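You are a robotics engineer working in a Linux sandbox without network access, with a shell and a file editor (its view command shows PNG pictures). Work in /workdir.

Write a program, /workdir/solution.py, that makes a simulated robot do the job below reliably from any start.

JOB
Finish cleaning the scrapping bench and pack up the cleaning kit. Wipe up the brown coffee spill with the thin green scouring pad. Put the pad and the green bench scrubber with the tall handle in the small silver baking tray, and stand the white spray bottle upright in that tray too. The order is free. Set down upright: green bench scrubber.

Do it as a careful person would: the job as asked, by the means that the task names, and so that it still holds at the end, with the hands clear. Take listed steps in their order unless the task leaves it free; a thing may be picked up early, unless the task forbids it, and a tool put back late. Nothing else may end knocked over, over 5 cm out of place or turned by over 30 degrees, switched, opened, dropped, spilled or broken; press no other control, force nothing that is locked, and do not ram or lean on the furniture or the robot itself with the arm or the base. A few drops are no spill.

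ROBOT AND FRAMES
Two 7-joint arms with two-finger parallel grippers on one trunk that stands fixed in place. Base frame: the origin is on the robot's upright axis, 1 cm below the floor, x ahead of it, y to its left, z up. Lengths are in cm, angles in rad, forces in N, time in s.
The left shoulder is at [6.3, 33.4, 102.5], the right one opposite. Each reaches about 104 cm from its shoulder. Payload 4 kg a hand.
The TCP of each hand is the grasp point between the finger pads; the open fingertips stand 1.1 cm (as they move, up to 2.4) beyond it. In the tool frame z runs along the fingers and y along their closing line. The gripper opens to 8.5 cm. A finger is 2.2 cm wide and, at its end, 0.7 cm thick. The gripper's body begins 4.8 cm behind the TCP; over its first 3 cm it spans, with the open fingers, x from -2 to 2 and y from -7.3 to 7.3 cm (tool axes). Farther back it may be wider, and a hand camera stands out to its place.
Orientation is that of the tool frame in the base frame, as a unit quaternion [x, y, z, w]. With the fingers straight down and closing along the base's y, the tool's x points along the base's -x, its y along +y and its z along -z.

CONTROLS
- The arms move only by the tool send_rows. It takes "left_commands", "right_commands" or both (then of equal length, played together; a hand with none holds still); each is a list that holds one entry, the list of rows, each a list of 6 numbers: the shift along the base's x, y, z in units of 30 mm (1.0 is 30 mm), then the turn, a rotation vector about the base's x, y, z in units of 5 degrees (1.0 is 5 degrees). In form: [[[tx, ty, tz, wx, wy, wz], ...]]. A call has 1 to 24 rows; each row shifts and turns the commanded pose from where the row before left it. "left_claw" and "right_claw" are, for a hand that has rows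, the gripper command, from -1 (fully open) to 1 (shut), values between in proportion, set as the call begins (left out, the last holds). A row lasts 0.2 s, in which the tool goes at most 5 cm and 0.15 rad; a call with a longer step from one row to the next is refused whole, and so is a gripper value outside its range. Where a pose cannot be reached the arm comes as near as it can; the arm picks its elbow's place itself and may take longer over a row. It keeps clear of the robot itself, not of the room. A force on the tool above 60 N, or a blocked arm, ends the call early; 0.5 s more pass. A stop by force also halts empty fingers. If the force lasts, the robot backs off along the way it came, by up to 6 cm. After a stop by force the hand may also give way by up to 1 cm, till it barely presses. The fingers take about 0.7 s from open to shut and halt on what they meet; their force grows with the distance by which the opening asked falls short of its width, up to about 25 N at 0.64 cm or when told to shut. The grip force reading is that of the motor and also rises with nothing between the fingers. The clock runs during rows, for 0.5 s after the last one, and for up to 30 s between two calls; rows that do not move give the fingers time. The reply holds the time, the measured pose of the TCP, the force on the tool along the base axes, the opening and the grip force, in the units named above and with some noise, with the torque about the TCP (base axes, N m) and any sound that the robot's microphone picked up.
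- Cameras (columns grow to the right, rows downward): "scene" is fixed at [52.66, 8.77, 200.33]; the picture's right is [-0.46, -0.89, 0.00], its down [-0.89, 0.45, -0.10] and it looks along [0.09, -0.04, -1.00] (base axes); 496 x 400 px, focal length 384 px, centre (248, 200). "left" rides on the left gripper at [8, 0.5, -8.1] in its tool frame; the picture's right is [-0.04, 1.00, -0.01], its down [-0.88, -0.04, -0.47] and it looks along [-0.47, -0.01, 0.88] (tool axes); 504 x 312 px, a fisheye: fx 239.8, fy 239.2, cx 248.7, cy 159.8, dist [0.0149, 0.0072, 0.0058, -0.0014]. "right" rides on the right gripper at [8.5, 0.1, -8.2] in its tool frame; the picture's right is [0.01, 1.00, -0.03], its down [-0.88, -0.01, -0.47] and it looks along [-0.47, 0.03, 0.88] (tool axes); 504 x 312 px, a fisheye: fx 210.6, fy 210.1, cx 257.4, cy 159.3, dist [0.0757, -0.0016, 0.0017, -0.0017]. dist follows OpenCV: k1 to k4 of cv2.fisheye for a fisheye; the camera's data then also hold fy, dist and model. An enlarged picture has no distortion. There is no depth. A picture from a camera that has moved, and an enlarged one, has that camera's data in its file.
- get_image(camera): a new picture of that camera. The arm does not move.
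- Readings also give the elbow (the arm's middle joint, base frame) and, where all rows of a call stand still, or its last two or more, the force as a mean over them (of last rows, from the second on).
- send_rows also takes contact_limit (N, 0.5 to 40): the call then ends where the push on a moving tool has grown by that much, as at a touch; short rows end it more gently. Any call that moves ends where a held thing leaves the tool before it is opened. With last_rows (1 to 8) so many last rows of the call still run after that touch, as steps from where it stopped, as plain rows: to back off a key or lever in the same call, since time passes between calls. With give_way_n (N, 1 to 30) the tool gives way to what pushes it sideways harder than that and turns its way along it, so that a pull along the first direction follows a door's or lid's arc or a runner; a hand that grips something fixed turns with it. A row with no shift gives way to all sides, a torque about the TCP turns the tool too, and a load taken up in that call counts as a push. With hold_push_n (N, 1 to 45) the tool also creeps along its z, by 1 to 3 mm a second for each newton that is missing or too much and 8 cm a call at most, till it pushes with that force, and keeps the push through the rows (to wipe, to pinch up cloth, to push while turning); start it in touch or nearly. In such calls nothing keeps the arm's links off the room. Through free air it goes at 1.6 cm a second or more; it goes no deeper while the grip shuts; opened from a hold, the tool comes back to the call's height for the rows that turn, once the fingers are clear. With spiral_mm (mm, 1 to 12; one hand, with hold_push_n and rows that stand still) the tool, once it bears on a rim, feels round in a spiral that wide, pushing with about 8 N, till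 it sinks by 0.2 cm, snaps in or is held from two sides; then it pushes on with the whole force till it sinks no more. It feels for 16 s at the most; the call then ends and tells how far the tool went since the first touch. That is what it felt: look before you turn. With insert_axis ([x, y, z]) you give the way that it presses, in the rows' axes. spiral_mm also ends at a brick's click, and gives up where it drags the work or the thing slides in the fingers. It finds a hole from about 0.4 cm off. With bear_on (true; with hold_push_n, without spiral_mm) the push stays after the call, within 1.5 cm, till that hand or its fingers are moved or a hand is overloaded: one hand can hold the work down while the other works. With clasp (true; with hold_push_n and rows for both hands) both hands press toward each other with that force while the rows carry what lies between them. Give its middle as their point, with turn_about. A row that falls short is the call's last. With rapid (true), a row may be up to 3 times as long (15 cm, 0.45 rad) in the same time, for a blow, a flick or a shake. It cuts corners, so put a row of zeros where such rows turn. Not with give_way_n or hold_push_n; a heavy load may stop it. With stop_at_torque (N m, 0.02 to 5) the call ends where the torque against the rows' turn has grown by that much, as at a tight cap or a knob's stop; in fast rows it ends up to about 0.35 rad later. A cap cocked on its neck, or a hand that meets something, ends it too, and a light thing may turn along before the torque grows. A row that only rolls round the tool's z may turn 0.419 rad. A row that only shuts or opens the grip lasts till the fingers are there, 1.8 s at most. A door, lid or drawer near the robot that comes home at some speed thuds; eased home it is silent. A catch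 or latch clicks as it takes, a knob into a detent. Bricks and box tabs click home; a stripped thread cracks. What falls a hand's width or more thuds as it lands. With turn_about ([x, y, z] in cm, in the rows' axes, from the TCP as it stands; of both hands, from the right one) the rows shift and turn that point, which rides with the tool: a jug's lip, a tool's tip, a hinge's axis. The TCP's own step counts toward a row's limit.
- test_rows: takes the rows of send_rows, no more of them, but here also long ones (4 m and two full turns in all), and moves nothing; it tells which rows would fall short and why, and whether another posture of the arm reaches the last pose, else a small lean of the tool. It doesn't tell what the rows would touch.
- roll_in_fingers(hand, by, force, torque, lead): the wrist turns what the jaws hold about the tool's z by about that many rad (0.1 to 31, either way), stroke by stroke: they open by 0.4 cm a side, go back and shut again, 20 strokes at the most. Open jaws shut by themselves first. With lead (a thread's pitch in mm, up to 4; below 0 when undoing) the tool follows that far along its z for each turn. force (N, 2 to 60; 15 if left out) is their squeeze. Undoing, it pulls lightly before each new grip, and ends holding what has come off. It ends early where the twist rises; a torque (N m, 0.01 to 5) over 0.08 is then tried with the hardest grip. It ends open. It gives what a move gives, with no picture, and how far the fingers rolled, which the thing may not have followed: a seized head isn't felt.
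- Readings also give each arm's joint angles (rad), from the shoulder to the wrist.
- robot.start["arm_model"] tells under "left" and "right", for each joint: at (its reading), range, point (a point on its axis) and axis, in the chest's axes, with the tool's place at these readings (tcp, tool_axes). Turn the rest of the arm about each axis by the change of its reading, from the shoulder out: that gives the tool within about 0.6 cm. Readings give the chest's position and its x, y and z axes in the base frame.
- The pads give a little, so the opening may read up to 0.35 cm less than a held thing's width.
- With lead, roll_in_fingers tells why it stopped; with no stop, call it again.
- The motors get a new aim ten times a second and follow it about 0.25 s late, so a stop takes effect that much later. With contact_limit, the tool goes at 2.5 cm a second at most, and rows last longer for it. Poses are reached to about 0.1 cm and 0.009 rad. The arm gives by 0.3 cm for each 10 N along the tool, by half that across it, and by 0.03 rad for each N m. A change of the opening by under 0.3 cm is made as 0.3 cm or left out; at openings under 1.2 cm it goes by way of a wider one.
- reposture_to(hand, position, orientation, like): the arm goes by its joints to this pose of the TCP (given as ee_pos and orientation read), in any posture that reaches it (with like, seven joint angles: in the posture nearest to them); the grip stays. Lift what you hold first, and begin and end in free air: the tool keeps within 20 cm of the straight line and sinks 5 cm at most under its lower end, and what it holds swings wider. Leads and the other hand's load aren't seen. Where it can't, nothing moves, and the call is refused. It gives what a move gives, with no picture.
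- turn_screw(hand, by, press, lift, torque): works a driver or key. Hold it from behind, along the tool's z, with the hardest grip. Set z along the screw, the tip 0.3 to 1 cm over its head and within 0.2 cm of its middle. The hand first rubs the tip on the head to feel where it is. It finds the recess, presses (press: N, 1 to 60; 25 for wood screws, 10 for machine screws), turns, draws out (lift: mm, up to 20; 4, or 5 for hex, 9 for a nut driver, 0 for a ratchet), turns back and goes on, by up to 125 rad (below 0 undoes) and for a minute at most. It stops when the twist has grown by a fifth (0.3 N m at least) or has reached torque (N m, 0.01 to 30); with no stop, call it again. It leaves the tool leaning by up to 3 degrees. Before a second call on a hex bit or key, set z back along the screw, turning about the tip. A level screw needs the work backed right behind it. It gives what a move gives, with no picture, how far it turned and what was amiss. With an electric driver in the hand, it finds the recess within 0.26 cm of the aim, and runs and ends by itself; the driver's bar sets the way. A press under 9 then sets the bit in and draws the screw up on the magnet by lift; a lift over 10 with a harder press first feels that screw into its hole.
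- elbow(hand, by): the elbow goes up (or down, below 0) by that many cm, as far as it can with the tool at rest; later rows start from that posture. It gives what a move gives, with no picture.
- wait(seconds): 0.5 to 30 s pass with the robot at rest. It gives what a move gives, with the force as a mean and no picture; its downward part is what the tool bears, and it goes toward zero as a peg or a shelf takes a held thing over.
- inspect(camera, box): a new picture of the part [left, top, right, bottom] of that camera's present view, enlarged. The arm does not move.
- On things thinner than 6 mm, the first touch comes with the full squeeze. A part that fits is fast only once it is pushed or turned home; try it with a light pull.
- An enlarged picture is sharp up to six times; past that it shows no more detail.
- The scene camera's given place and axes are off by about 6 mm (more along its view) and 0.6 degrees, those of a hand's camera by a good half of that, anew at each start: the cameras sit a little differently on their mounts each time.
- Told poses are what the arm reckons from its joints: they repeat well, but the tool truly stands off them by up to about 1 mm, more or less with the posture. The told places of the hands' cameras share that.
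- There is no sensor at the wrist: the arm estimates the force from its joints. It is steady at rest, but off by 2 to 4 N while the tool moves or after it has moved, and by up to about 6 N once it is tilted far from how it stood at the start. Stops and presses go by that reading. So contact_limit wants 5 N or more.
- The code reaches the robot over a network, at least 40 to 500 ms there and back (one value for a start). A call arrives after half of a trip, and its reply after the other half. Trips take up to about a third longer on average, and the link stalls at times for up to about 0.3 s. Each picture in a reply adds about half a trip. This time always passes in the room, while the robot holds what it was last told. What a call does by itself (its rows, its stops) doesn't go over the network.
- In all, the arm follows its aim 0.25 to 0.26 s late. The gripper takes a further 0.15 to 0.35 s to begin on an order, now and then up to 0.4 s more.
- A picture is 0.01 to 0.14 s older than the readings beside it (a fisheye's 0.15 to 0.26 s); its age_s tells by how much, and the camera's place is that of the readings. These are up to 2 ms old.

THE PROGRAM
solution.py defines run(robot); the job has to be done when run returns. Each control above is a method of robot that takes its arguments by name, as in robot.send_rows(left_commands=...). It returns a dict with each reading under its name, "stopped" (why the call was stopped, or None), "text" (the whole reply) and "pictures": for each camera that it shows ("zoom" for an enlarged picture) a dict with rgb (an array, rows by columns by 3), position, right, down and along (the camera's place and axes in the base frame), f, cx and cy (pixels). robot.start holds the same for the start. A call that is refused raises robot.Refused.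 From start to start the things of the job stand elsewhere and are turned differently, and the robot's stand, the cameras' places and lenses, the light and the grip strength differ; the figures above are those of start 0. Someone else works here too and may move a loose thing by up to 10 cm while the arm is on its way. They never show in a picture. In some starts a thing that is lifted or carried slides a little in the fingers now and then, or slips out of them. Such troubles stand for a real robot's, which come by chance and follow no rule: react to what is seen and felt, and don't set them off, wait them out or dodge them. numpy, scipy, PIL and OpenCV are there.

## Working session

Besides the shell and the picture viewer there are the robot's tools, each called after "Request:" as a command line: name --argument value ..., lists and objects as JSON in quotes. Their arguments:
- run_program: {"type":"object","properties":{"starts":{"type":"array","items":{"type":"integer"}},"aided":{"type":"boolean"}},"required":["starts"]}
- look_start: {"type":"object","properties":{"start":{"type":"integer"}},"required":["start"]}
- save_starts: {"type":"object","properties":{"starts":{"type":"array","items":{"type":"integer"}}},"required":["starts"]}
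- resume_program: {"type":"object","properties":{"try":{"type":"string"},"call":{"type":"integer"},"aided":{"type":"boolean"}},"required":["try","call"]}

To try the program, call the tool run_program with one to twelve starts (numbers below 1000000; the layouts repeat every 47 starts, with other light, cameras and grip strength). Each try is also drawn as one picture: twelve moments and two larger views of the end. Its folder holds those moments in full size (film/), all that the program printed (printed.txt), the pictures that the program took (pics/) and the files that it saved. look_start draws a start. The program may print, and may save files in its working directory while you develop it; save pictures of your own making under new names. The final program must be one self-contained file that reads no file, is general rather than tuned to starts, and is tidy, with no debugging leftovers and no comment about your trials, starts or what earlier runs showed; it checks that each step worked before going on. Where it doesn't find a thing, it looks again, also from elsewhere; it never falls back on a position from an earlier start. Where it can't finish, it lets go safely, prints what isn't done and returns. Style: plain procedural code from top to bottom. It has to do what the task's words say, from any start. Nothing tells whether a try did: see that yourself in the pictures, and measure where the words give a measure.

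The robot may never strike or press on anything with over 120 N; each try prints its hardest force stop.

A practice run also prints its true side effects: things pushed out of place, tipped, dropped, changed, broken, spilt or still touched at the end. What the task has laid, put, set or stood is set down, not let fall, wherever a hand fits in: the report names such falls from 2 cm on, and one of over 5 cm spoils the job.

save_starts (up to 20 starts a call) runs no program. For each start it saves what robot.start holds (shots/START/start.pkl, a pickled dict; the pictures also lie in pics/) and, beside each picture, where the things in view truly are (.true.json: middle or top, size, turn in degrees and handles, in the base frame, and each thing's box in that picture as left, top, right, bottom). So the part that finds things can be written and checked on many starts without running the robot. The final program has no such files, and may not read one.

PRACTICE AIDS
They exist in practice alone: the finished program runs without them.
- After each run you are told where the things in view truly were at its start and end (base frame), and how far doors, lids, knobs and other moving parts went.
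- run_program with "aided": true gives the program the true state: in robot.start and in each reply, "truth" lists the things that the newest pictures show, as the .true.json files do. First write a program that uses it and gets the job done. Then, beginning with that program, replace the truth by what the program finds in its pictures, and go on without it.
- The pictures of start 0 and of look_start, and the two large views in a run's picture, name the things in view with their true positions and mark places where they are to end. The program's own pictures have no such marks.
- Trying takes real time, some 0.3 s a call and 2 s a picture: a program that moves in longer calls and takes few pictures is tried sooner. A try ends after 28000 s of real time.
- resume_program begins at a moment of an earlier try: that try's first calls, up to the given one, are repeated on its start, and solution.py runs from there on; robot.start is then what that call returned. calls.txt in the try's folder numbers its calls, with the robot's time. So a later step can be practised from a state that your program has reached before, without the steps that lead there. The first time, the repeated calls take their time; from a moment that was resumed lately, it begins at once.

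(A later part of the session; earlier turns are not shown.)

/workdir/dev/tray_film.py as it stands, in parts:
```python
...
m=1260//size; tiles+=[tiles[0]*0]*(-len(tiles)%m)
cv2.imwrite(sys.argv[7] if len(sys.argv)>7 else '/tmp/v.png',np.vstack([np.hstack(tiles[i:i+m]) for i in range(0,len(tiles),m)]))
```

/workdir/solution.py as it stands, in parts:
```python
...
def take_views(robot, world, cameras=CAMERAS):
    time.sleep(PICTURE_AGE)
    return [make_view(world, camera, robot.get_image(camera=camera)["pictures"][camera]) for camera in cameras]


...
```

```bash
cd /workdir; for s in 37 40 45; do echo "== $s"; awk '{printf "%s:%s:%s ", $1,$2,substr($4,1,6)}' runs/037_start$s/calls.txt | fold -w 4000; echo; ls runs/037_start$s/pics/*.png | wc -l; done
```

```text
== 37
1:6.3:repost 2:12.6:repost 3:17.4:repost 4:17.9:get_im 5:18.1:get_im 6:18.3:get_im 7:22.4:send_r 8:26.3:repost 9:26.7:get_im 10:26.9:get_im 11:27.1:get_im 12:30.9:send_r 13:33.8:send_r 14:34.2:get_im 15:34.4:get_im 16:40.2:send_r 17:45.6:send_r 18:48.6:send_r 19:49.0:get_im 20:49.2:get_im 21:55.0:send_r 22:60.5:send_r 23:61.3:send_r 24:61.7:get_im 25:61.9:get_im 26:67.7:send_r 27:73.1:send_r 28:75.2:send_r 29:75.6:get_im 30:75.8:get_im 31:82.3:send_r 32:87.7:send_r 33:91.5:send_r 34:91.8:get_im 35:92.1:get_im 36:94.5:send_r 37:95.9:repost 38:96.3:get_im 39:96.5:get_im 40:96.7:get_im 41:100.4:send_r 42:102.9:send_r 43:103.3:get_im 44:103.5:get_im 45:106.5:send_r 46:106.9:get_im 47:107.1:get_im 48:109.6:send_r 49:110.8:repost 50:111.3:get_im 51:111.5:get_im 52:111.7:get_im 53:115.8:send_r 54:118.3:send_r 55:118.8:get_im 56:119.0:get_im 57:121.0:send_r 58:121.4:get_im 59:121.6:get_im 60:123.4:send_r 61:125.2:repost 62:125.7:get_im 63:125.9:get_im 64:126.1:get_im 65:130.1:send_r 66:133.0:send_r 67:133.4:get_im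 68:133.6:get_im 69:135.4:send_r 70:135.8:get_im 71:136.0:get_im 72:137.8:send_r 73:141.5:repost 74:145.2:repost 75:148.2:repost 76:150.0:repost 77:151.6:repost 78:152.1:get_im 79:152.2:get_im 80:152.5:get_im 81:157.7:send_r 82:161.3:repost 83:164.1:repost 84:167.0:repost 85:170.5:repost 86:170.9:get_im 87:171.2:get_im 88:171.3:get_im 89:173.4:send_r 90:175.1:send_r 91:176.5:send_r 92:178.9:send_r 93:180.2:send_r 94:180.6:get_im 95:180.8:get_im 96:181.1:get_im 97:187.5:repost 98:189.6:wait 99:190.1:get_im 100:190.2:get_im 101:190.4:get_im 102:194.7:send_r 103:198.2:repost 104:202.0:repost 105:205.3:repost 106:206.9:send_r 107:207.3:get_im 108:207.5:get_im 109:207.7:get_im 110:212.6:send_r 111:216.3:repost 112:219.0:repost 113:223.1:repost 114:223.5:get_im 115:223.7:get_im 116:223.9:get_im 117:228.0:send_r 118:230.3:send_r 119:230.7:get_im 120:230.9:get_im 121:236.7:send_r 122:242.1:send_r 123:247.6:send_r 124:249.2:send_r 125:249.6:get_im 126:249.8:get_im 127:252.1:send_r 128:253.1:repost 129:253.5:get_im 130:253.7:get_im 131:253.9:get_im 132:257.8:send_r 133:260.1:send_r 134:260.6:get_im 135:260.8:get_im 136:264.0:send_r 137:264.4:get_im 138:264.6:get_im 139:266.5:send_r 140:267.9:send_r 141:270.7:repost 142:274.4:repost 143:277.6:repost 144:283.6:repost 145:287.5:repost 146:291.3:repost 147:291.7:get_im 148:291.9:get_im 149:292.1:get_im 150:294.1:send_r 151:295.8:send_r 152:297.0:send_r 153:299.4:send_r 154:300.6:send_r 155:301.1:get_im 156:301.2:get_im 157:301.4:get_im 158:307.9:repost 159:313.3:repost 160:317.1:repost 161:317.5:get_im 162:317.7:get_im 163:317.9:get_im 164:320.9:send_r 165:323.1:send_r 166:324.5:send_r 167:328.1:send_r 168:329.6:send_r 169:331.6:send_r 170:336.4:repost 171:339.7:repost 172:343.5:repost 173:344.7:send_r 174:346.0:repost 175:347.3:repost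 176:347.7:get_im 177:347.9:get_im 178:348.1:get_im 179:353.7:repost 180:356.1:repost 181:358.2:repost 182:361.2:repost 183:361.7:get_im 184:361.9:get_im 185:362.1:get_im 186:368.2:send_r 187:368.6:get_im 188:368.8:get_im 189:372.0:send_r 190:372.4:get_im 191:372.6:get_im 192:374.7:send_r 193:375.7:send_r 194:379.3:send_r 195:379.7:get_im 196:379.9:get_im 197:380.1:get_im 198:383.5:send_r 199:384.0:get_im 200:384.2:get_im 201:384.4:get_im 202:389.4:send_r 203:389.8:get_im 204:390.0:get_im 205:390.2:get_im 206:395.7:send_r 207:396.1:get_im 208:396.3:get_im 209:396.5:get_im 210:401.5:send_r 211:401.9:get_im 212:402.1:get_im 213:402.2:get_im 214:404.9:send_r 215:406.4:send_r 216:408.8:send_r 217:411.4:send_r 218:412.3:send_r 219:414.7:send_r 220:415.1:get_im 221:415.2:get_im 222:417.1:send_r 223:417.5:get_im 224:417.7:get_im 225:420.1:repost 226:421.4:send_r 227:422.6:repost 228:423.9:repost 229:424.4:get_im 230:424.6:get_im 231:424.7:get_im 232:428.8:send_r 233:432.0:repost 234:432.4:get_im 235:432.6:get_im 236:432.8:get_im 237:440.1:send_r 238:440.6:get_im 239:440.7:get_im 240:444.0:send_r 241:444.4:get_im 242:444.6:get_im 243:447.4:send_r 244:449.4:send_r 245
:449.8:get_im 246:450.0:get_im 247:450.2:get_im 248:454.4:send_r 249:454.9:get_im 250:455.0:get_im 251:455.2:get_im 252:460.1:send_r 253:460.5:get_im 254:460.7:get_im 255:460.9:get_im 256:463.5:send_r 257:465.9:send_r 258:468.2:send_r 259:469.4:send_r 260:470.2:send_r 261:472.4:send_r 262:472.9:get_im 263:473.0:get_im 264:474.9:send_r 265:475.3:get_im 266:475.5:get_im 267:480.3:repost 268:483.9:repost 269:485.1:send_r 270:485.6:get_im 271:485.8:get_im 272:486.0:get_im 
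133
== 40
1:13.3:repost 2:17.7:repost 3:18.1:get_im 4:18.4:get_im 5:18.6:get_im 6:22.9:send_r 7:24.8:repost 8:25.9:repost 9:29.7:repost 10:30.2:get_im 11:30.4:get_im 12:30.7:get_im 13:34.6:send_r 14:37.3:send_r 15:37.7:get_im 16:38.0:get_im 17:43.8:send_r 18:49.2:send_r 19:53.7:send_r 20:54.1:get_im 21:54.3:get_im 22:56.3:send_r 23:58.7:repost 24:59.1:get_im 25:59.4:get_im 26:59.6:get_im 27:63.4:send_r 28:66.0:send_r 29:66.4:get_im 30:66.8:get_im 31:72.7:send_r 32:78.1:send_r 33:79.0:send_r 34:79.4:get_im 35:79.6:get_im 36:85.5:send_r 37:91.0:send_r 38:93.0:send_r 39:93.4:get_im 40:93.7:get_im 41:100.3:send_r 42:105.7:send_r 43:111.2:send_r 44:112.8:send_r 45:113.2:get_im 46:113.5:get_im 47:116.0:send_r 48:117.5:repost 49:117.9:get_im 50:118.2:get_im 51:118.4:get_im 52:122.6:send_r 53:125.0:send_r 54:125.4:get_im 55:125.7:get_im 56:129.5:send_r 57:130.0:get_im 58:130.2:get_im 59:132.1:send_r 60:135.9:repost 61:137.3:repost 62:137.7:get_im 63:137.9:get_im 64:138.2:get_im 65:142.9:send_r 66:147.5:repost 67:151.5:repost 68:156.1:repost 69:156.6:get_im 70:156.8:get_im 71:157.0:get_im 72:159.2:send_r 73:161.1:send_r 74:162.5:send_r 75:164.9:send_r 76:166.2:send_r 77:166.6:get_im 78:166.8:get_im 79:167.1:get_im 80:172.7:repost 81:174.8:repost 82:176.9:wait 83:177.4:get_im 84:177.6:get_im 85:177.8:get_im 86:182.2:send_r 87:186.4:repost 88:191.9:repost 89:194.7:repost 90:196.4:send_r 91:197.9:repost 92:198.3:get_im 93:198.5:get_im 94:198.8:get_im 95:204.1:repost 96:206.3:repost 97:207.8:repost 98:211.6:repost 99:212.0:get_im 100:212.3:get_im 101:212.5:get_im 102:216.4:send_r 103:218.9:send_r 104:219.3:get_im 105:219.6:get_im 106:225.4:send_r 107:230.9:send_r 108:236.3:send_r 109:238.0:send_r 110:238.4:get_im 111:238.7:get_im 112:245.0:send_r 113:250.4:send_r 114:253.3:send_r 115:253.7:get_im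 116:254.0:get_im 117:256.3:send_r 118:257.8:repost 119:259.9:repost 120:261.1:repost 121:263.2:repost 122:263.6:get_im 123:263.8:get_im 124:264.1:get_im 125:268.0:send_r 126:270.7:send_r 127:271.1:get_im 128:271.4:get_im 129:275.2:send_r 130:275.6:get_im 131:275.9:get_im 132:277.8:send_r 133:279.1:send_r 134:283.6:repost 135:288.5:repost 136:293.0:repost 137:296.5:repost 138:296.9:get_im 139:297.1:get_im 140:297.4:get_im 141:299.5:send_r 142:301.3:send_r 143:302.8:send_r 144:305.2:send_r 145:306.5:send_r 146:306.9:get_im 147:307.1:get_im 148:307.4:get_im 149:312.7:repost 150:316.1:repost 151:316.5:get_im 152:316.7:get_im 153:316.9:get_im 154:320.2:send_r 155:322.4:send_r 156:323.9:send_r 157:327.5:send_r 158:329.0:send_r 159:331.0:send_r 160:341.9:repost 161:343.1:send_r 162:343.6:get_im 163:343.8:get_im 164:344.0:get_im 165:353.4:repost 166:355.2:repost 167:359.4:repost 168:359.9:get_im 169:360.1:get_im 170:360.4:get_im 171:366.8:send_r 172:367.3:get_im 173:367.5:get_im 174:370.7:send_r 175:371.2:get_im 176:371.4:get_im 177:373.4:send_r 178:374.4:send_r 179:380.4:send_r 180:380.9:get_im 181:381.1:get_im 182:381.3:get_im 183:384.7:send_r 184:385.1:get_im 185:385.4:get_im 186:385.6:get_im 187:391.1:send_r 188:391.6:get_im 189:391.8:get_im 190:392.0:get_im 191:397.2:send_r 192:397.6:get_im 193:397.9:get_im 194:398.1:get_im 195:400.9:send_r 196:402.3:send_r 197:404.7:send_r 198:406.3:send_r 199:407.1:send_r 200:409.2:send_r 201:409.6:get_im 202:409.9:get_im 203:411.7:send_r 204:412.1:get_im 205:412.4:get_im 206:416.6:repost 207:420.4:repost 208:424.5:repost 209:427.4:repost 210:430.6:repost 211:431.8:send_r 212:432.3:get_im 213:432.5:get_im 214:432.7:get_im 215:439.5:repost 216:439.9:get_im 217:440.1:get_im 218:440.4:get_im 219:447.0:send_r 220:447.4:get_im 221:447.7:get_im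 222:450.9:send_r 223:451.4:get_im 224:451.6:get_im 225:453.7:send_r 226:455.8:send_r 227:456.2:get_im 228:456.4:get_im 229:456.7:get_im 230:461.0:send_r 231:461.5:get_im 232:461.7:get_im 233:461.9:get_im 234:466.3:send_r 235:466.7:get_im 236:466.9:get_im 237:467.2:get_im 238:471.3:send_r 239:471.7:get_im 240:472.0:get_im 241:472.2:get_im 242:474.9:send_r 243:476.4:send_r 244:478.5:send_r 24
5:480.0:send_r 246:480.8:send_r 247:483.8:send_r 248:484.2:get_im 249:484.5:get_im 250:486.3:send_r 251:486.7:get_im 252:487.0:get_im 253:489.3:repost 254:490.7:send_r 255:491.2:get_im 256:491.4:get_im 257:491.7:get_im 
126
== 45
1:5.8:repost 2:11.4:repost 3:16.4:repost 4:16.8:get_im 5:16.9:get_im 6:17.0:get_im 7:21.1:send_r 8:23.4:repost 9:25.8:repost 10:28.2:repost 11:28.7:get_im 12:28.8:get_im 13:28.9:get_im 14:33.8:repost 15:34.2:get_im 16:34.3:get_im 17:34.4:get_im 18:38.0:send_r 19:40.8:send_r 20:41.2:get_im 21:41.3:get_im 22:47.0:send_r 23:52.3:send_r 24:56.5:send_r 25:56.8:get_im 26:57.0:get_im 27:61.9:send_r 28:62.3:get_im 29:62.4:get_im 30:68.1:send_r 31:73.5:send_r 32:74.2:send_r 33:74.6:get_im 34:74.7:get_im 35:80.4:send_r 36:85.8:send_r 37:87.7:send_r 38:88.1:get_im 39:88.2:get_im 40:94.3:send_r 41:94.7:get_im 42:94.8:get_im 43:101.0:send_r 44:106.4:send_r 45:111.8:send_r 46:112.1:get_im 47:112.2:get_im 48:114.7:send_r 49:115.6:send_r 50:119.9:repost 51:123.8:repost 52:127.8:repost 53:130.6:repost 54:132.7:repost 55:133.1:get_im 56:133.2:get_im 57:133.3:get_im 58:137.4:send_r 59:139.8:send_r 60:140.2:get_im 61:140.3:get_im 62:146.1:send_r 63:151.4:send_r 64:153.4:send_r 65:153.8:get_im 66:154.1:get_im 67:156.7:send_r 68:158.6:repost 69:159.0:get_im 70:159.1:get_im 71:159.2:get_im 72:163.2:send_r 73:165.4:send_r 74:165.8:get_im 75:165.9:get_im 76:171.3:send_r 77:171.7:get_im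 78:171.8:get_im 79:173.6:send_r 80:176.0:repost 81:179.0:repost 82:181.6:repost 83:185.9:repost 84:189.3:repost 85:189.7:get_im 86:189.8:get_im 87:189.9:get_im 88:194.4:send_r 89:198.8:repost 90:205.0:repost 91:207.8:repost 92:208.2:get_im 93:208.3:get_im 94:208.4:get_im 95:210.5:send_r 96:212.1:send_r 97:213.5:send_r 98:215.9:send_r 99:217.1:send_r 100:217.4:get_im 101:217.5:get_im 102:217.6:get_im 103:222.3:repost 104:224.9:repost 105:227.0:wait 106:227.3:get_im 107:227.4:get_im 108:227.6:get_im 109:231.7:send_r 110:235.1:repost 111:239.8:repost 112:244.0:repost 113:245.6:send_r 114:245.9:get_im 115:246.0:get_im 116:246.2:get_im 117:252.4:repost 118:255.4:repost 119:258.7:repost 120:261.4:repost 121:261.8:get_im 122:261.9:get_im 123:262.0:get_im 124:265.7:send_r 125:268.2:send_r 126:268.6:get_im 127:268.7:get_im 128:274.4:send_r 129:279.8:send_r 130:285.1:send_r 131:286.7:send_r 132:287.0:get_im 133:287.1:get_im 134:293.4:send_r 135:294.8:send_r 136:295.1:get_im 137:295.2:get_im 138:297.1:send_r 139:298.2:send_r 140:301.1:repost 141:305.4:repost 142:308.0:repost 143:310.1:repost 144:311.8:repost 145:317.1:repost 146:321.1:repost 147:321.4:get_im 148:321.6:get_im 149:321.7:get_im 150:323.7:send_r 151:325.3:send_r 152:326.6:send_r 153:329.0:send_r 154:330.1:send_r 155:330.5:get_im 156:330.6:get_im 157:330.7:get_im 158:336.4:repost 159:339.5:repost 160:342.4:repost 161:342.8:get_im 162:342.9:get_im 163:343.0:get_im 164:346.7:send_r 165:349.0:send_r 166:350.3:send_r 167:353.9:send_r 168:355.5:send_r 169:357.4:send_r 170:361.4:repost 171:364.1:repost 172:366.8:repost 173:367.9:send_r 174:369.4:repost 175:369.8:get_im 176:369.9:get_im 177:370.0:get_im 178:376.8:repost 179:377.2:get_im 180:377.3:get_im 181:377.4:get_im 182:383.9:send_r 183:384.2:get_im 184:384.3:get_im 185:387.7:send_r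 186:388.1:get_im 187:388.2:get_im 188:390.6:send_r 189:392.6:send_r 190:392.9:get_im 191:393.1:get_im 192:393.2:get_im 193:398.1:send_r 194:398.5:get_im 195:398.6:get_im 196:398.7:get_im 197:403.4:send_r 198:403.8:get_im 199:403.9:get_im 200:404.0:get_im 201:407.4:send_r 202:408.8:send_r 203:410.9:send_r 204:413.2:send_r 205:414.8:send_r 206:416.9:send_r 207:417.3:get_im 208:417.4:get_im 209:419.1:send_r 210:419.5:get_im 211:419.6:get_im 212:423.3:repost 213:427.0:repost 214:430.7:repost 215:433.9:repost 216:435.2:send_r 217:435.5:get_im 218:435.6:get_im 219:435.7:get_im 220:439.8:send_r 221:441.6:repost 222:443.5:repost 223:445.6:repost 224:446.0:get_im 225:446.1:get_im 226:446.2:get_im 227:452.5:send_r 228:452.8:get_im 229:452.9:get_im 230:456.0:send_r 231:456.4:get_im 232:456.5:get_im 233:458.6:send_r 234:460.6:send_r 235:460.9:get_im 236:461.0:get_im 237:461.1:get_im 238:465.4:send_r 239:465.8:get_im 240:465.9:get_im 241:466.0:get_im 242:470.6:send_r 243:470.9:get_im 244:471.0:get_im 245:4
71.1:get_im 246:475.6:send_r 247:475.9:get_im 248:476.0:get_im 249:476.1:get_im 250:480.1:send_r 251:480.4:get_im 252:480.6:get_im 253:480.7:get_im 254:484.9:send_r 255:485.2:get_im 256:485.4:get_im 257:485.5:get_im 258:488.1:send_r 259:489.5:send_r 260:492.0:send_r 261:493.1:send_r 262:493.9:send_r 263:495.8:send_r 264:496.2:get_im 265:496.3:get_im 266:498.0:send_r 267:498.4:get_im 268:498.5:get_im 269:502.0:repost 270:503.2:send_r 271:503.6:get_im 272:503.7:get_im 273:503.9:get_im 
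131
```

View /workdir/runs/037_start37/film.png

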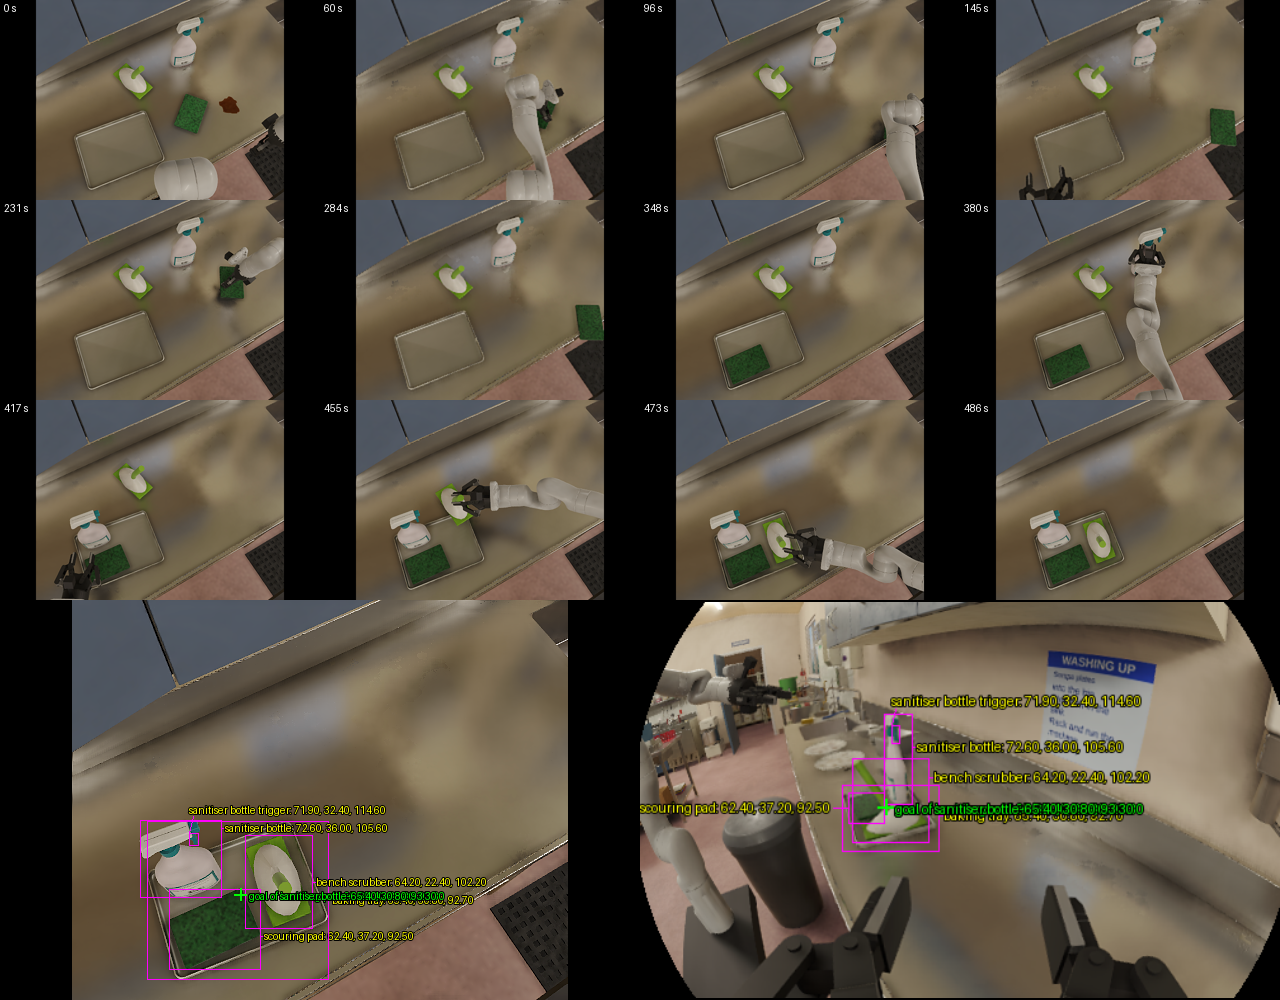

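```bash
cd /workdir; grep -n "stopped on its way" -B32 -A12 solution.py
```

```text
489-    if worsening(route_costs(world, hand, np.array([[start, goal]]), 150)).max() < 1.0:
490-        return [goal]
491-    straight = np.tile(start + np.array([[1 / 3], [2 / 3]]) * (goal - start), (32, 1, 1))
492-    for spread in (0.25, 0.35, 0.5, 0.8):
493-        vias, _ = improve(cost_of, straight, spread, rounds=22, keep=3)
494-        if worsening(route_costs(world, hand, through(vias[:1]), 100)).max() < 16 * spread:
495-            return [*vias[0], goal]
496-    raise RuntimeError(f"no clear way for the {hand} arm")
497-
498-
499-def travel(robot, world, hand, goal):
500-    """Go by the joints, in legs on which the tool keeps near the straight line."""
501-    arm, start = world["arms"][hand], joints_now(world, hand)
502-    if np.abs(goal - start).max() < 0.2 and apart(chain(arm, goal)[2], tool_now(world, hand)) < 0.6:
503-        return
504-    route = joint_route(world, hand, goal)
505-    while route:
506-        start = joints_now(world, hand)
507-        tools = chain(arm, np.linspace(start, route[0], 12))[2]
508-        way = tools[:, :3, 3]
509-        if length(way - np.linspace(way[0], way[-1], 12)).max() > 14 or way[:, 2].min() < way[[0, -1], 2].min() - 3:
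510-            route.insert(0, (start + route[0]) / 2)
511-            continue
512-        try:
513-            world["readings"] = robot.reposture_to(
514-                hand=hand, position=way[-1].tolist(), like=route[0].tolist(),
515-                orientation=Rotation.from_matrix(tools[-1, :3, :3]).as_quat().tolist())
516-        except robot.Refused:
517-            if np.abs(route[0] - start).max() > 0.3:
518-                route.insert(0, (start + route[0]) / 2)
519-                continue
520-            follow(robot, world, hand, tools[1:], contact_limit=15)
521:        require(not world["readings"]["stopped"], f"the {hand} arm was stopped on its way")
522-        route.pop(0)
523-
524-
525-def lookout(world, hand, target, side):
526-    """Joint angles near the shoulder, swung out so far to the side, from which the hand's camera sees the target."""
527-    arm = world["arms"][hand]
528-    swing, out, height = combinations(np.arange(-60, 131, 10), (22, 29, 36), (22, 28, 34))
529-    around = bearing(target - arm["shoulder"]) + np.sign(arm["shoulder"][1]) * swing
530-    wrist = arm["shoulder"] + out[:, None] * heading(around) + height[:, None] * UP
531-    sight = target - wrist
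532-    rotation = aim(bearing(sight), np.degrees(np.arcsin(-sight[:, 2] / length(sight))) - 10)
533-    joints, room = posture(arm, frame(wrist + arm["bones"][2] * rotation[:, :, 2], rotation))
```

```bash
cd /workdir; cat > /tmp/ba.py <<'E'
import cv2,glob,numpy as np
rows=[]
for s,calls in ((37,(94,99)),(40,(77,83)),(45,(100,106))):
    d=f'/workdir/runs/037_start{s}'
    lines=[l.split() for l in open(d+'/calls.txt')]
    imgs=[int(l[0]) for l in lines if l[3] in('get_image','inspect')]
    files=sorted(glob.glob(d+'/pics/*.png'))
    files=[f for f in files if not f.split('/')[-1].startswith('000')]
    row=[]
    for c in calls:
        i=imgs.index(c)
        for f in files[i:i+3]:
            if 'right' in f: continue
            im=cv2.imread(f); im=cv2.resize(im,(int(im.shape[1]*240/im.shape[0]),240),interpolation=cv2.INTER_AREA)
            cv2.putText(im,f'{s} '+f.split('/')[-1][:-4],(3,16),0,.5,(0,255,255),1); row.append(im)
    r=np.hstack(row); rows.append(r)
w=max(r.shape[1] for r in rows)
cv2.imwrite('/tmp/v.png',np.vstack([np.pad(r,((0,0),(0,w-r.shape[1]),(0,0))) for r in rows]))
E
python /tmp/ba.py; grep -n "^def " solution.py | sed -n 95,175p | cut -c1-110
```

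```text
1061:def packing_cost(world, name, spots):
1078:def along_walls(world, name, margins):
1087:def tray_places(world, name):
1096:def on_edge_grid(world, depths, yaws, step):
1103:def foot_crowding(world, name, spots, wanted):
1108:def bench_places(world, name):
1125:def grips_for(name, fallen=False):
1147:def within_strength(arm, name, joints):
1154:def way_out(name, tools):
1160:def arrival_costs(world, hand, name, tools, costs):
1170:def carrying_costs(world, hand, name, joints, ways, grips):
1178:def plan_way(world, hand, name, joints, grips, costs, places):
1206:def best_plan(plans):
1210:def approaches(world, hand, name, grips, liking):
1222:def plan_carry(world, name, places):
1241:def supposing(world, name, pose):
1245:def stopovers(world, name, goals):
1257:def plan_packing(world, name, goals):
1274:def plan_both(world):
1290:def low_path(world, name, goal, count):
1297:def raising_goals(world, name, shoulder):
1314:def plan_raising(world, name):
1334:def holding(world):
1339:def shut_on(robot, world, hand, name, pose):
1347:def touch_down(robot, world, hand, tool, force):
1358:def draw_back(robot, world, hand, name, way):
1372:def let_go(robot, world):
1393:def at_fingers(world):
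1399:def set_upright(robot, world):
1415:def favouring(world, plan):
1421:def take_hold(robot, world, plan):
1442:def check_hold(robot, world):
1454:def lift(robot, world):
1471:def set_down(robot, world, plan):
1495:def carry(robot, world, plan):
1501:def set_aside(robot, world, names):
1508:def stand_up(robot, world, names):
1522:def pack_tall(robot, world, names):
1533:def dense(corners, step):
1541:def pad_tightness(world, spots):
1549:def pad_route(world, goals, costs):
1574:def fingers_on_pad(pad, tools, width):
1581:def sliding_costs(world, hand, joints, tools, width, route):
1591:def plan_press(world, route):
1614:def press_pad(robot, world, plan):
1628:def hold_lasts(world, route):
1638:def drag(robot, world, corners):
1660:def slide_pad(robot, world, places, tolerance):
1678:def over_spill(world, name):
1687:def wipe_spill(robot, world):
1703:def pinch_grip(roll):
1708:def laying_path(roll):
1723:def plan_laying(world, hand, roll, places):
1734:def plan_pinches(world, poses):
1749:def edge_places(world, name):
1763:def pad_from_edge(world):
1769:def pinch_pad(robot, world):
1791:def lay_pad(robot, world):
1814:def off_rim(world):
1828:def plan_nudge(world, goal, height):
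1847:def nudge_pad(robot, world, goals, height):
1863:def pack_pad(robot, world):
1877:def first_world(start):
1890:def note_stretch(world):
1900:def step_away(robot, world):
1915:def free_hands(robot, world):
1931:def left_to_do(world):
1936:def next_step(robot, world, undone):
1948:def run(robot):
```

View /tmp/v.png

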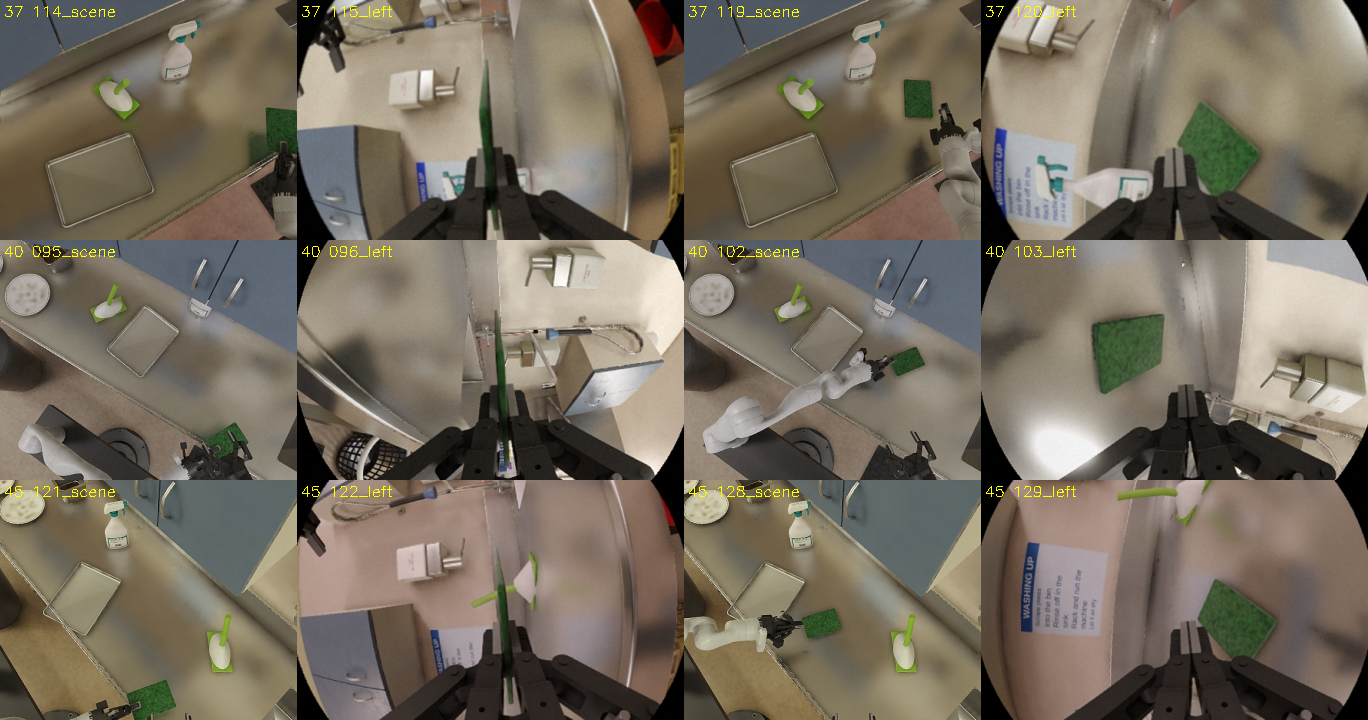

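Request:
run_program --starts '[4700,4701,4702,4703,4704,4705,4706,4707,4708,4709,4710,4711]'

```text
start 4700: the program ran to its end; ended at 377 s after 205 calls; force stops 0; side effects: none; picture: runs/038_start4700/film.png
truly, at the start (base frame, cm): scouring pad middle [84.2, -5.9, 92.8], turned 164.0 degrees; baking tray middle [62.2, 25.4, 93.3], turned 24.0 degrees; bench scrubber middle [90.3, 11.6, 102.5], turned 59.0 degrees; sanitiser bottle middle [83.4, -25.4, 105.8], turned -67.0 degrees
truly, at the end (base frame, cm): scouring pad middle [65.8, 31.5, 93.2], turned -156.0 degrees; baking tray middle [62.2, 25.4, 93.3], turned 24.0 degrees; bench scrubber middle [55.1, 22.3, 102.9], turned 114.0 degrees; sanitiser bottle middle [70.1, 23.0, 106.2], turned 24.0 degrees; sanitiser bottle trigger middle [66.8, 21.6, 115.3], turned to -0.0 degrees (shut 0.0, open 20.0)
truly, parts that move: sanitiser bottle trigger turns from 0 (shut) to 20 (open) degrees: -0 at the start, -0 to -0 on the way, -0 at the end; mug cupboard left door turns from 0 (shut) to 105 (open) degrees: 0 at the start, 0 to 0 on the way, 0 at the end; mug cupboard right door turns from 0 (shut) to 105 (open) degrees: 15.3 at the start, 15.3 to 15.3 on the way, 15.3 at the end
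Done: the spill is wiped up and the kit stands in the tray.

start 4701: the program ran to its end; ended at 479 s after 212 calls; force stops 0; side effects: none; picture: runs/038_start4701/film.png
truly, at the start (base frame, cm): scouring pad middle [80.2, -16.8, 93.1], turned 96.0 degrees; baking tray middle [58.0, 39.5, 93.6], turned 124.0 degrees; bench scrubber middle [93.1, 14.9, 102.8], turned 38.0 degrees; sanitiser bottle middle [97.6, -5.2, 106.1], turned 79.0 degrees
truly, at the end (base frame, cm): scouring pad middle [58.5, 32.4, 93.5], turned 124.0 degrees; baking tray middle [58.1, 39.4, 93.6], turned 124.0 degrees; bench scrubber middle [53.6, 46.0, 103.2], turned 33.0 degrees; sanitiser bottle middle [66.8, 37.5, 106.5], turned 124.0 degrees; sanitiser bottle trigger middle [68.8, 34.4, 115.5], turned to -0.0 degrees (shut 0.0, open 20.0)
truly, parts that move: sanitiser bottle trigger turns from 0 (shut) to 20 (open) degrees: -0 at the start, -0 to -0 on the way, -0 at the end
Done: the spill is wiped up and the kit stands in the tray.

start 4702: the program ran to its end; ended at 552 s after 318 calls; force stops 0; side effects: sanitiser spray tipped; picture: runs/038_start4702/film.png
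truly, at the start (base frame, cm): scouring pad middle [80.4, 4.0, 92.1], turned -27.0 degrees; baking tray middle [62.3, 27.5, 92.6], turned 82.0 degrees; bench scrubber middle [92.8, 32.4, 101.8], turned 111.0 degrees; sanitiser bottle middle [89.2, -22.2, 105.1], turned 157.0 degrees
truly, at the end (base frame, cm): scouring pad middle [59.1, 34.4, 92.5], turned 82.0 degrees; baking tray middle [62.3, 27.5, 92.6], turned 82.0 degrees; bench scrubber middle [61.1, 19.7, 102.2], turned 173.0 degrees; sanitiser bottle middle [95.8, 16.0, 94.4], turned 62.0 degrees
truly, parts that move: sanitiser bottle trigger turns from 0 (shut) to 20 (open) degrees: -0 at the start, -0 to -0 on the way, -0 at the end
Trouble: the bottle slipped out of the fingers
Trouble: the bottle slipped out of the fingers
Trouble: the bottle is not where it was
Trouble: no hand can raise the bottle
Trouble: no hand can raise the bottle
Trouble: no hand can raise the bottle
Trouble: no hand can raise the bottle
Trouble: no hand can raise the bottle
Trouble: no hand can raise the bottle
Trouble: no hand can raise the bottle
Trouble: no hand can raise the bottle
Not done: the bottle is not packed in the tray

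start 4703: the program ran to its end; ended at 413 s after 203 calls; force stops 0; side effects: none; picture: runs/038_start4703/film.png
truly, at the start (base frame, cm): scouring pad middle [49.1, -73.5, 92.2], turned -89.0 degrees; baking tray middle [63.8, -29.0, 92.8], turned 155.0 degrees; bench scrubber middle [93.1, -36.6, 101.9], turned -20.0 degrees; sanitiser bottle middle [59.6, -86.2, 105.3], turned -33.0 degrees
truly, at the end (base frame, cm): scouring pad middle [70.7, -27.8, 92.6], turned -24.0 degrees; baking tray middle [63.8, -29.0, 92.8], turned 155.0 degrees; bench scrubber middle [56.7, -25.8, 102.3], turned 66.0 degrees; sanitiser bottle middle [67.3, -36.9, 105.7], turned -24.0 degrees
truly, parts that move: sanitiser bottle trigger turns from 0 (shut) to 20 (open) degrees: -0 at the start, -0 to -0 on the way, -0 at the end; cloth cupboard left door turns from 0 (shut) to 105 (open) degrees: 0 at the start, 0 to 0 on the way, 0 at the end; mug cupboard left door turns from 0 (shut) to 105 (open) degrees: 0 at the start, 0 to 0 on the way, 0 at the end; rinse tap lever turns from 0 (shut) to 60 (open) degrees: -0 at the start, -0 to -0 on the way, -0 at the end
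Done: the spill is wiped up and the kit stands in the tray.

start 4704: the program ran to its end; ended at 392 s after 198 calls; force stops 0; side effects: none; picture: runs/038_start4704/film.png
truly, at the start (base frame, cm): scouring pad middle [81.5, -12.7, 91.8], turned 112.0 degrees; baking tray middle [65.8, 24.0, 92.3], turned 52.0 degrees; bench scrubber middle [95.6, 23.7, 101.5], turned -118.0 degrees; sanitiser bottle middle [91.4, -30.4, 104.8], turned -92.0 degrees
truly, at the end (base frame, cm): scouring pad middle [66.0, 31.3, 92.2], turned -127.0 degrees; baking tray middle [65.8, 24.0, 92.3], turned 52.0 degrees; bench scrubber middle [72.0, 23.2, 101.9], turned -127.0 degrees; sanitiser bottle middle [57.7, 17.8, 105.2], turned -38.0 degrees; sanitiser bottle trigger middle [54.8, 20.0, 114.2], turned to -0.0 degrees (shut 0.0, open 20.0)
truly, parts that move: sanitiser bottle trigger turns from 0 (shut) to 20 (open) degrees: -0 at the start, -0 to -0 on the way, -0 at the end
Done: the spill is wiped up and the kit stands in the tray.

start 4705: the program ran to its end; ended at 480 s after 257 calls; force stops 0; side effects: none; picture: runs/038_start4705/film.png
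truly, at the start (base frame, cm): scouring pad middle [73.4, -19.8, 91.5], turned -134.0 degrees; baking tray middle [57.8, 11.0, 92.1], turned -166.0 degrees; bench scrubber middle [89.7, 29.9, 101.2], turned -32.0 degrees; sanitiser bottle middle [75.9, -39.0, 104.5], turned 31.0 degrees
truly, at the end (base frame, cm): scouring pad middle [63.8, 8.5, 91.9], turned -166.0 degrees; baking tray middle [57.8, 11.0, 92.1], turned -166.0 degrees; bench scrubber middle [49.7, 8.9, 101.6], turned -76.0 degrees; sanitiser bottle middle [62.9, 17.4, 104.9], turned -166.0 degrees; sanitiser bottle trigger middle [66.4, 18.3, 114.0], turned to -0.0 degrees (shut 0.0, open 20.0)
truly, parts that move: sanitiser bottle trigger turns from 0 (shut) to 20 (open) degrees: -0 at the start, -0 to -0 on the way, -0 at the end; mug cupboard right door turns from 0 (shut) to 105 (open) degrees: 13.2 at the start, 13.2 to 13.2 on the way, 13.2 at the end
Trouble: there is no way to carry the bottle
Trouble: there is no way to carry the bottle
Done: the spill is wiped up and the kit stands in the tray.

start 4706: the program ran to its end; ended at 711 s after 353 calls; force stops 0; side effects: none; picture: runs/038_start4706/film.png
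truly, at the start (base frame, cm): scouring pad middle [81.3, -21.3, 91.5], turned -103.0 degrees; baking tray middle [56.8, 26.1, 92.0], turned -81.0 degrees; bench scrubber middle [76.0, 26.4, 101.2], turned 94.0 degrees; sanitiser bottle middle [93.5, -15.2, 104.5], turned 126.0 degrees
truly, at the end (base frame, cm): scouring pad middle [53.5, 20.1, 91.9], turned -81.0 degrees; baking tray middle [56.8, 26.1, 92.0], turned -81.0 degrees; bench scrubber middle [55.5, 34.3, 101.6], turned -172.0 degrees; sanitiser bottle middle [63.4, 20.1, 104.9], turned 98.0 degrees; sanitiser bottle trigger middle [63.9, 16.5, 114.0], turned to -0.0 degrees (shut 0.0, open 20.0)
truly, parts that move: sanitiser bottle trigger turns from 0 (shut) to 20 (open) degrees: -0 at the start, -0 to -0 on the way, -0 at the end; rinse tap lever turns from 0 (shut) to 60 (open) degrees: -0 at the start, -0 to -0 on the way, -0 at the end
Trouble: the bottle slipped out of the fingers
Trouble: there is no way to carry the scrubber
Trouble: there is no way to carry the scrubber
Done: the spill is wiped up and the kit stands in the tray.

start 4707: the program ran to its end; ended at 326 s after 192 calls; force stops 0; side effects: none; picture: runs/038_start4707/film.png
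truly, at the start (base frame, cm): scouring pad middle [78.2, -23.6, 92.7], turned 111.0 degrees; baking tray middle [64.5, 20.3, 93.3], turned 50.0 degrees; bench scrubber middle [93.5, 15.1, 102.4], turned 152.0 degrees; sanitiser bottle middle [89.2, -15.8, 105.8], turned 100.0 degrees
truly, at the end (base frame, cm): scouring pad middle [65.1, 27.7, 93.1], turned -129.0 degrees; baking tray middle [64.5, 20.3, 93.3], turned 50.0 degrees; bench scrubber middle [59.5, 14.5, 102.8], turned 141.0 degrees; sanitiser bottle middle [72.5, 21.7, 106.2], turned 49.0 degrees; sanitiser bottle trigger middle [70.1, 18.9, 115.2], turned to -0.0 degrees (shut 0.0, open 20.0)
truly, parts that move: sanitiser bottle trigger turns from 0 (shut) to 20 (open) degrees: -0 at the start, -0 to -0 on the way, -0 at the end
Done: the spill is wiped up and the kit stands in the tray.

start 4708: the program ran to its end; ended at 511 s after 253 calls; force stops 0; side effects: none; picture: runs/038_start4708/film.png
truly, at the start (base frame, cm): scouring pad middle [73.2, -11.5, 91.6], turned 147.0 degrees; baking tray middle [61.4, 14.2, 92.1], turned 168.0 degrees; bench scrubber middle [73.3, 35.0, 101.3], turned -145.0 degrees; sanitiser bottle middle [94.2, -36.7, 104.6], turned -157.0 degrees
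truly, at the end (base frame, cm): scouring pad middle [66.8, 8.8, 92.0], turned 168.0 degrees; baking tray middle [61.5, 14.2, 92.1], turned 169.0 degrees; bench scrubber middle [53.9, 15.6, 101.7], turned -101.0 degrees; sanitiser bottle middle [68.1, 19.6, 105.0], turned 177.0 degrees; sanitiser bottle trigger middle [71.7, 19.4, 114.1], turned to -0.0 degrees (shut 0.0, open 20.0)
truly, parts that move: sanitiser bottle trigger turns from 0 (shut) to 20 (open) degrees: -0 at the start, -0 to -0 on the way, -0 at the end; rinse tap lever turns from 0 (shut) to 60 (open) degrees: -0 at the start, -0 to -0 on the way, -0 at the end
Trouble: there is no way to carry the bottle
Trouble: there is no way to carry the bottle
Done: the spill is wiped up and the kit stands in the tray.

start 4709: the program ran to its end; ended at 347 s after 204 calls; force stops 0; side effects: none; picture: runs/038_start4709/film.png
truly, at the start (base frame, cm): scouring pad middle [58.4, -0.2, 92.0], turned -6.0 degrees; baking tray middle [60.4, 25.2, 92.5], turned 174.0 degrees; bench scrubber middle [87.0, -42.9, 101.7], turned 24.0 degrees; sanitiser bottle middle [91.0, 26.9, 105.0], turned -73.0 degrees
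truly, at the end (base frame, cm): scouring pad middle [66.4, 28.7, 92.4], turned -6.0 degrees; baking tray middle [60.4, 25.2, 92.5], turned 174.0 degrees; bench scrubber middle [52.8, 26.2, 102.1], turned 84.0 degrees; sanitiser bottle middle [66.5, 18.9, 105.4], turned 174.0 degrees; sanitiser bottle trigger middle [70.2, 18.6, 114.5], turned to -0.0 degrees (shut 0.0, open 20.0)
truly, parts that move: sanitiser bottle trigger turns from 0 (shut) to 20 (open) degrees: -0 at the start, -0 to -0 on the way, -0 at the end; rinse tap lever turns from 0 (shut) to 60 (open) degrees: -0 at the start, -0 to -0 on the way, -0 at the end
Done: the spill is wiped up and the kit stands in the tray.

start 4710: the program ran to its end; ended at 419 s after 242 calls; force stops 0; side effects: none; picture: runs/038_start4710/film.png
truly, at the start (base frame, cm): scouring pad middle [76.2, -22.0, 91.9], turned 13.0 degrees; baking tray middle [63.5, 27.1, 92.4], turned 25.0 degrees; bench scrubber middle [84.5, -1.7, 101.6], turned 97.0 degrees; sanitiser bottle middle [98.1, -31.4, 104.9], turned -58.0 degrees
truly, at the end (base frame, cm): scouring pad middle [67.1, 33.6, 92.3], turned 28.0 degrees; baking tray middle [63.6, 27.1, 92.4], turned 25.0 degrees; bench scrubber middle [56.6, 23.8, 102.0], turned 115.0 degrees; sanitiser bottle middle [71.9, 24.9, 105.3], turned -154.0 degrees; sanitiser bottle trigger middle [75.2, 26.5, 114.3], turned to -0.0 degrees (shut 0.0, open 20.0)
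truly, parts that move: sanitiser bottle trigger turns from 0 (shut) to 20 (open) degrees: -0 at the start, -0 to -0 on the way, -0 at the end
Done: the spill is wiped up and the kit stands in the tray.

start 4711: the program ran to its end; ended at 420 s after 231 calls; force stops 0; side effects: none; picture: runs/038_start4711/film.png
truly, at the start (base frame, cm): scouring pad middle [91.1, -4.5, 91.6], turned 168.0 degrees; baking tray middle [64.2, 14.6, 92.1], turned 3.0 degrees; bench scrubber middle [88.2, 16.8, 101.3], turned -82.0 degrees; sanitiser bottle middle [80.2, -15.6, 104.6], turned 16.0 degrees; sanitiser bottle trigger middle [76.6, -16.6, 113.6], turned to -0.0 degrees (shut 0.0, open 20.0)
truly, at the end (base frame, cm): scouring pad middle [69.8, 10.7, 92.0], turned -177.0 degrees; baking tray middle [64.2, 14.6, 92.1], turned 3.0 degrees; bench scrubber middle [67.3, 20.2, 101.7], turned 2.0 degrees; sanitiser bottle middle [55.0, 11.6, 105.0], turned 93.0 degrees; sanitiser bottle trigger middle [55.1, 8.0, 114.0], turned to -0.0 degrees (shut 0.0, open 20.0)
truly, parts that move: sanitiser bottle trigger turns from 0 (shut) to 20 (open) degrees: -0 at the start, -0 to -0 on the way, -0 at the end
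Done: the spill is wiped up and the kit stands in the tray.
```

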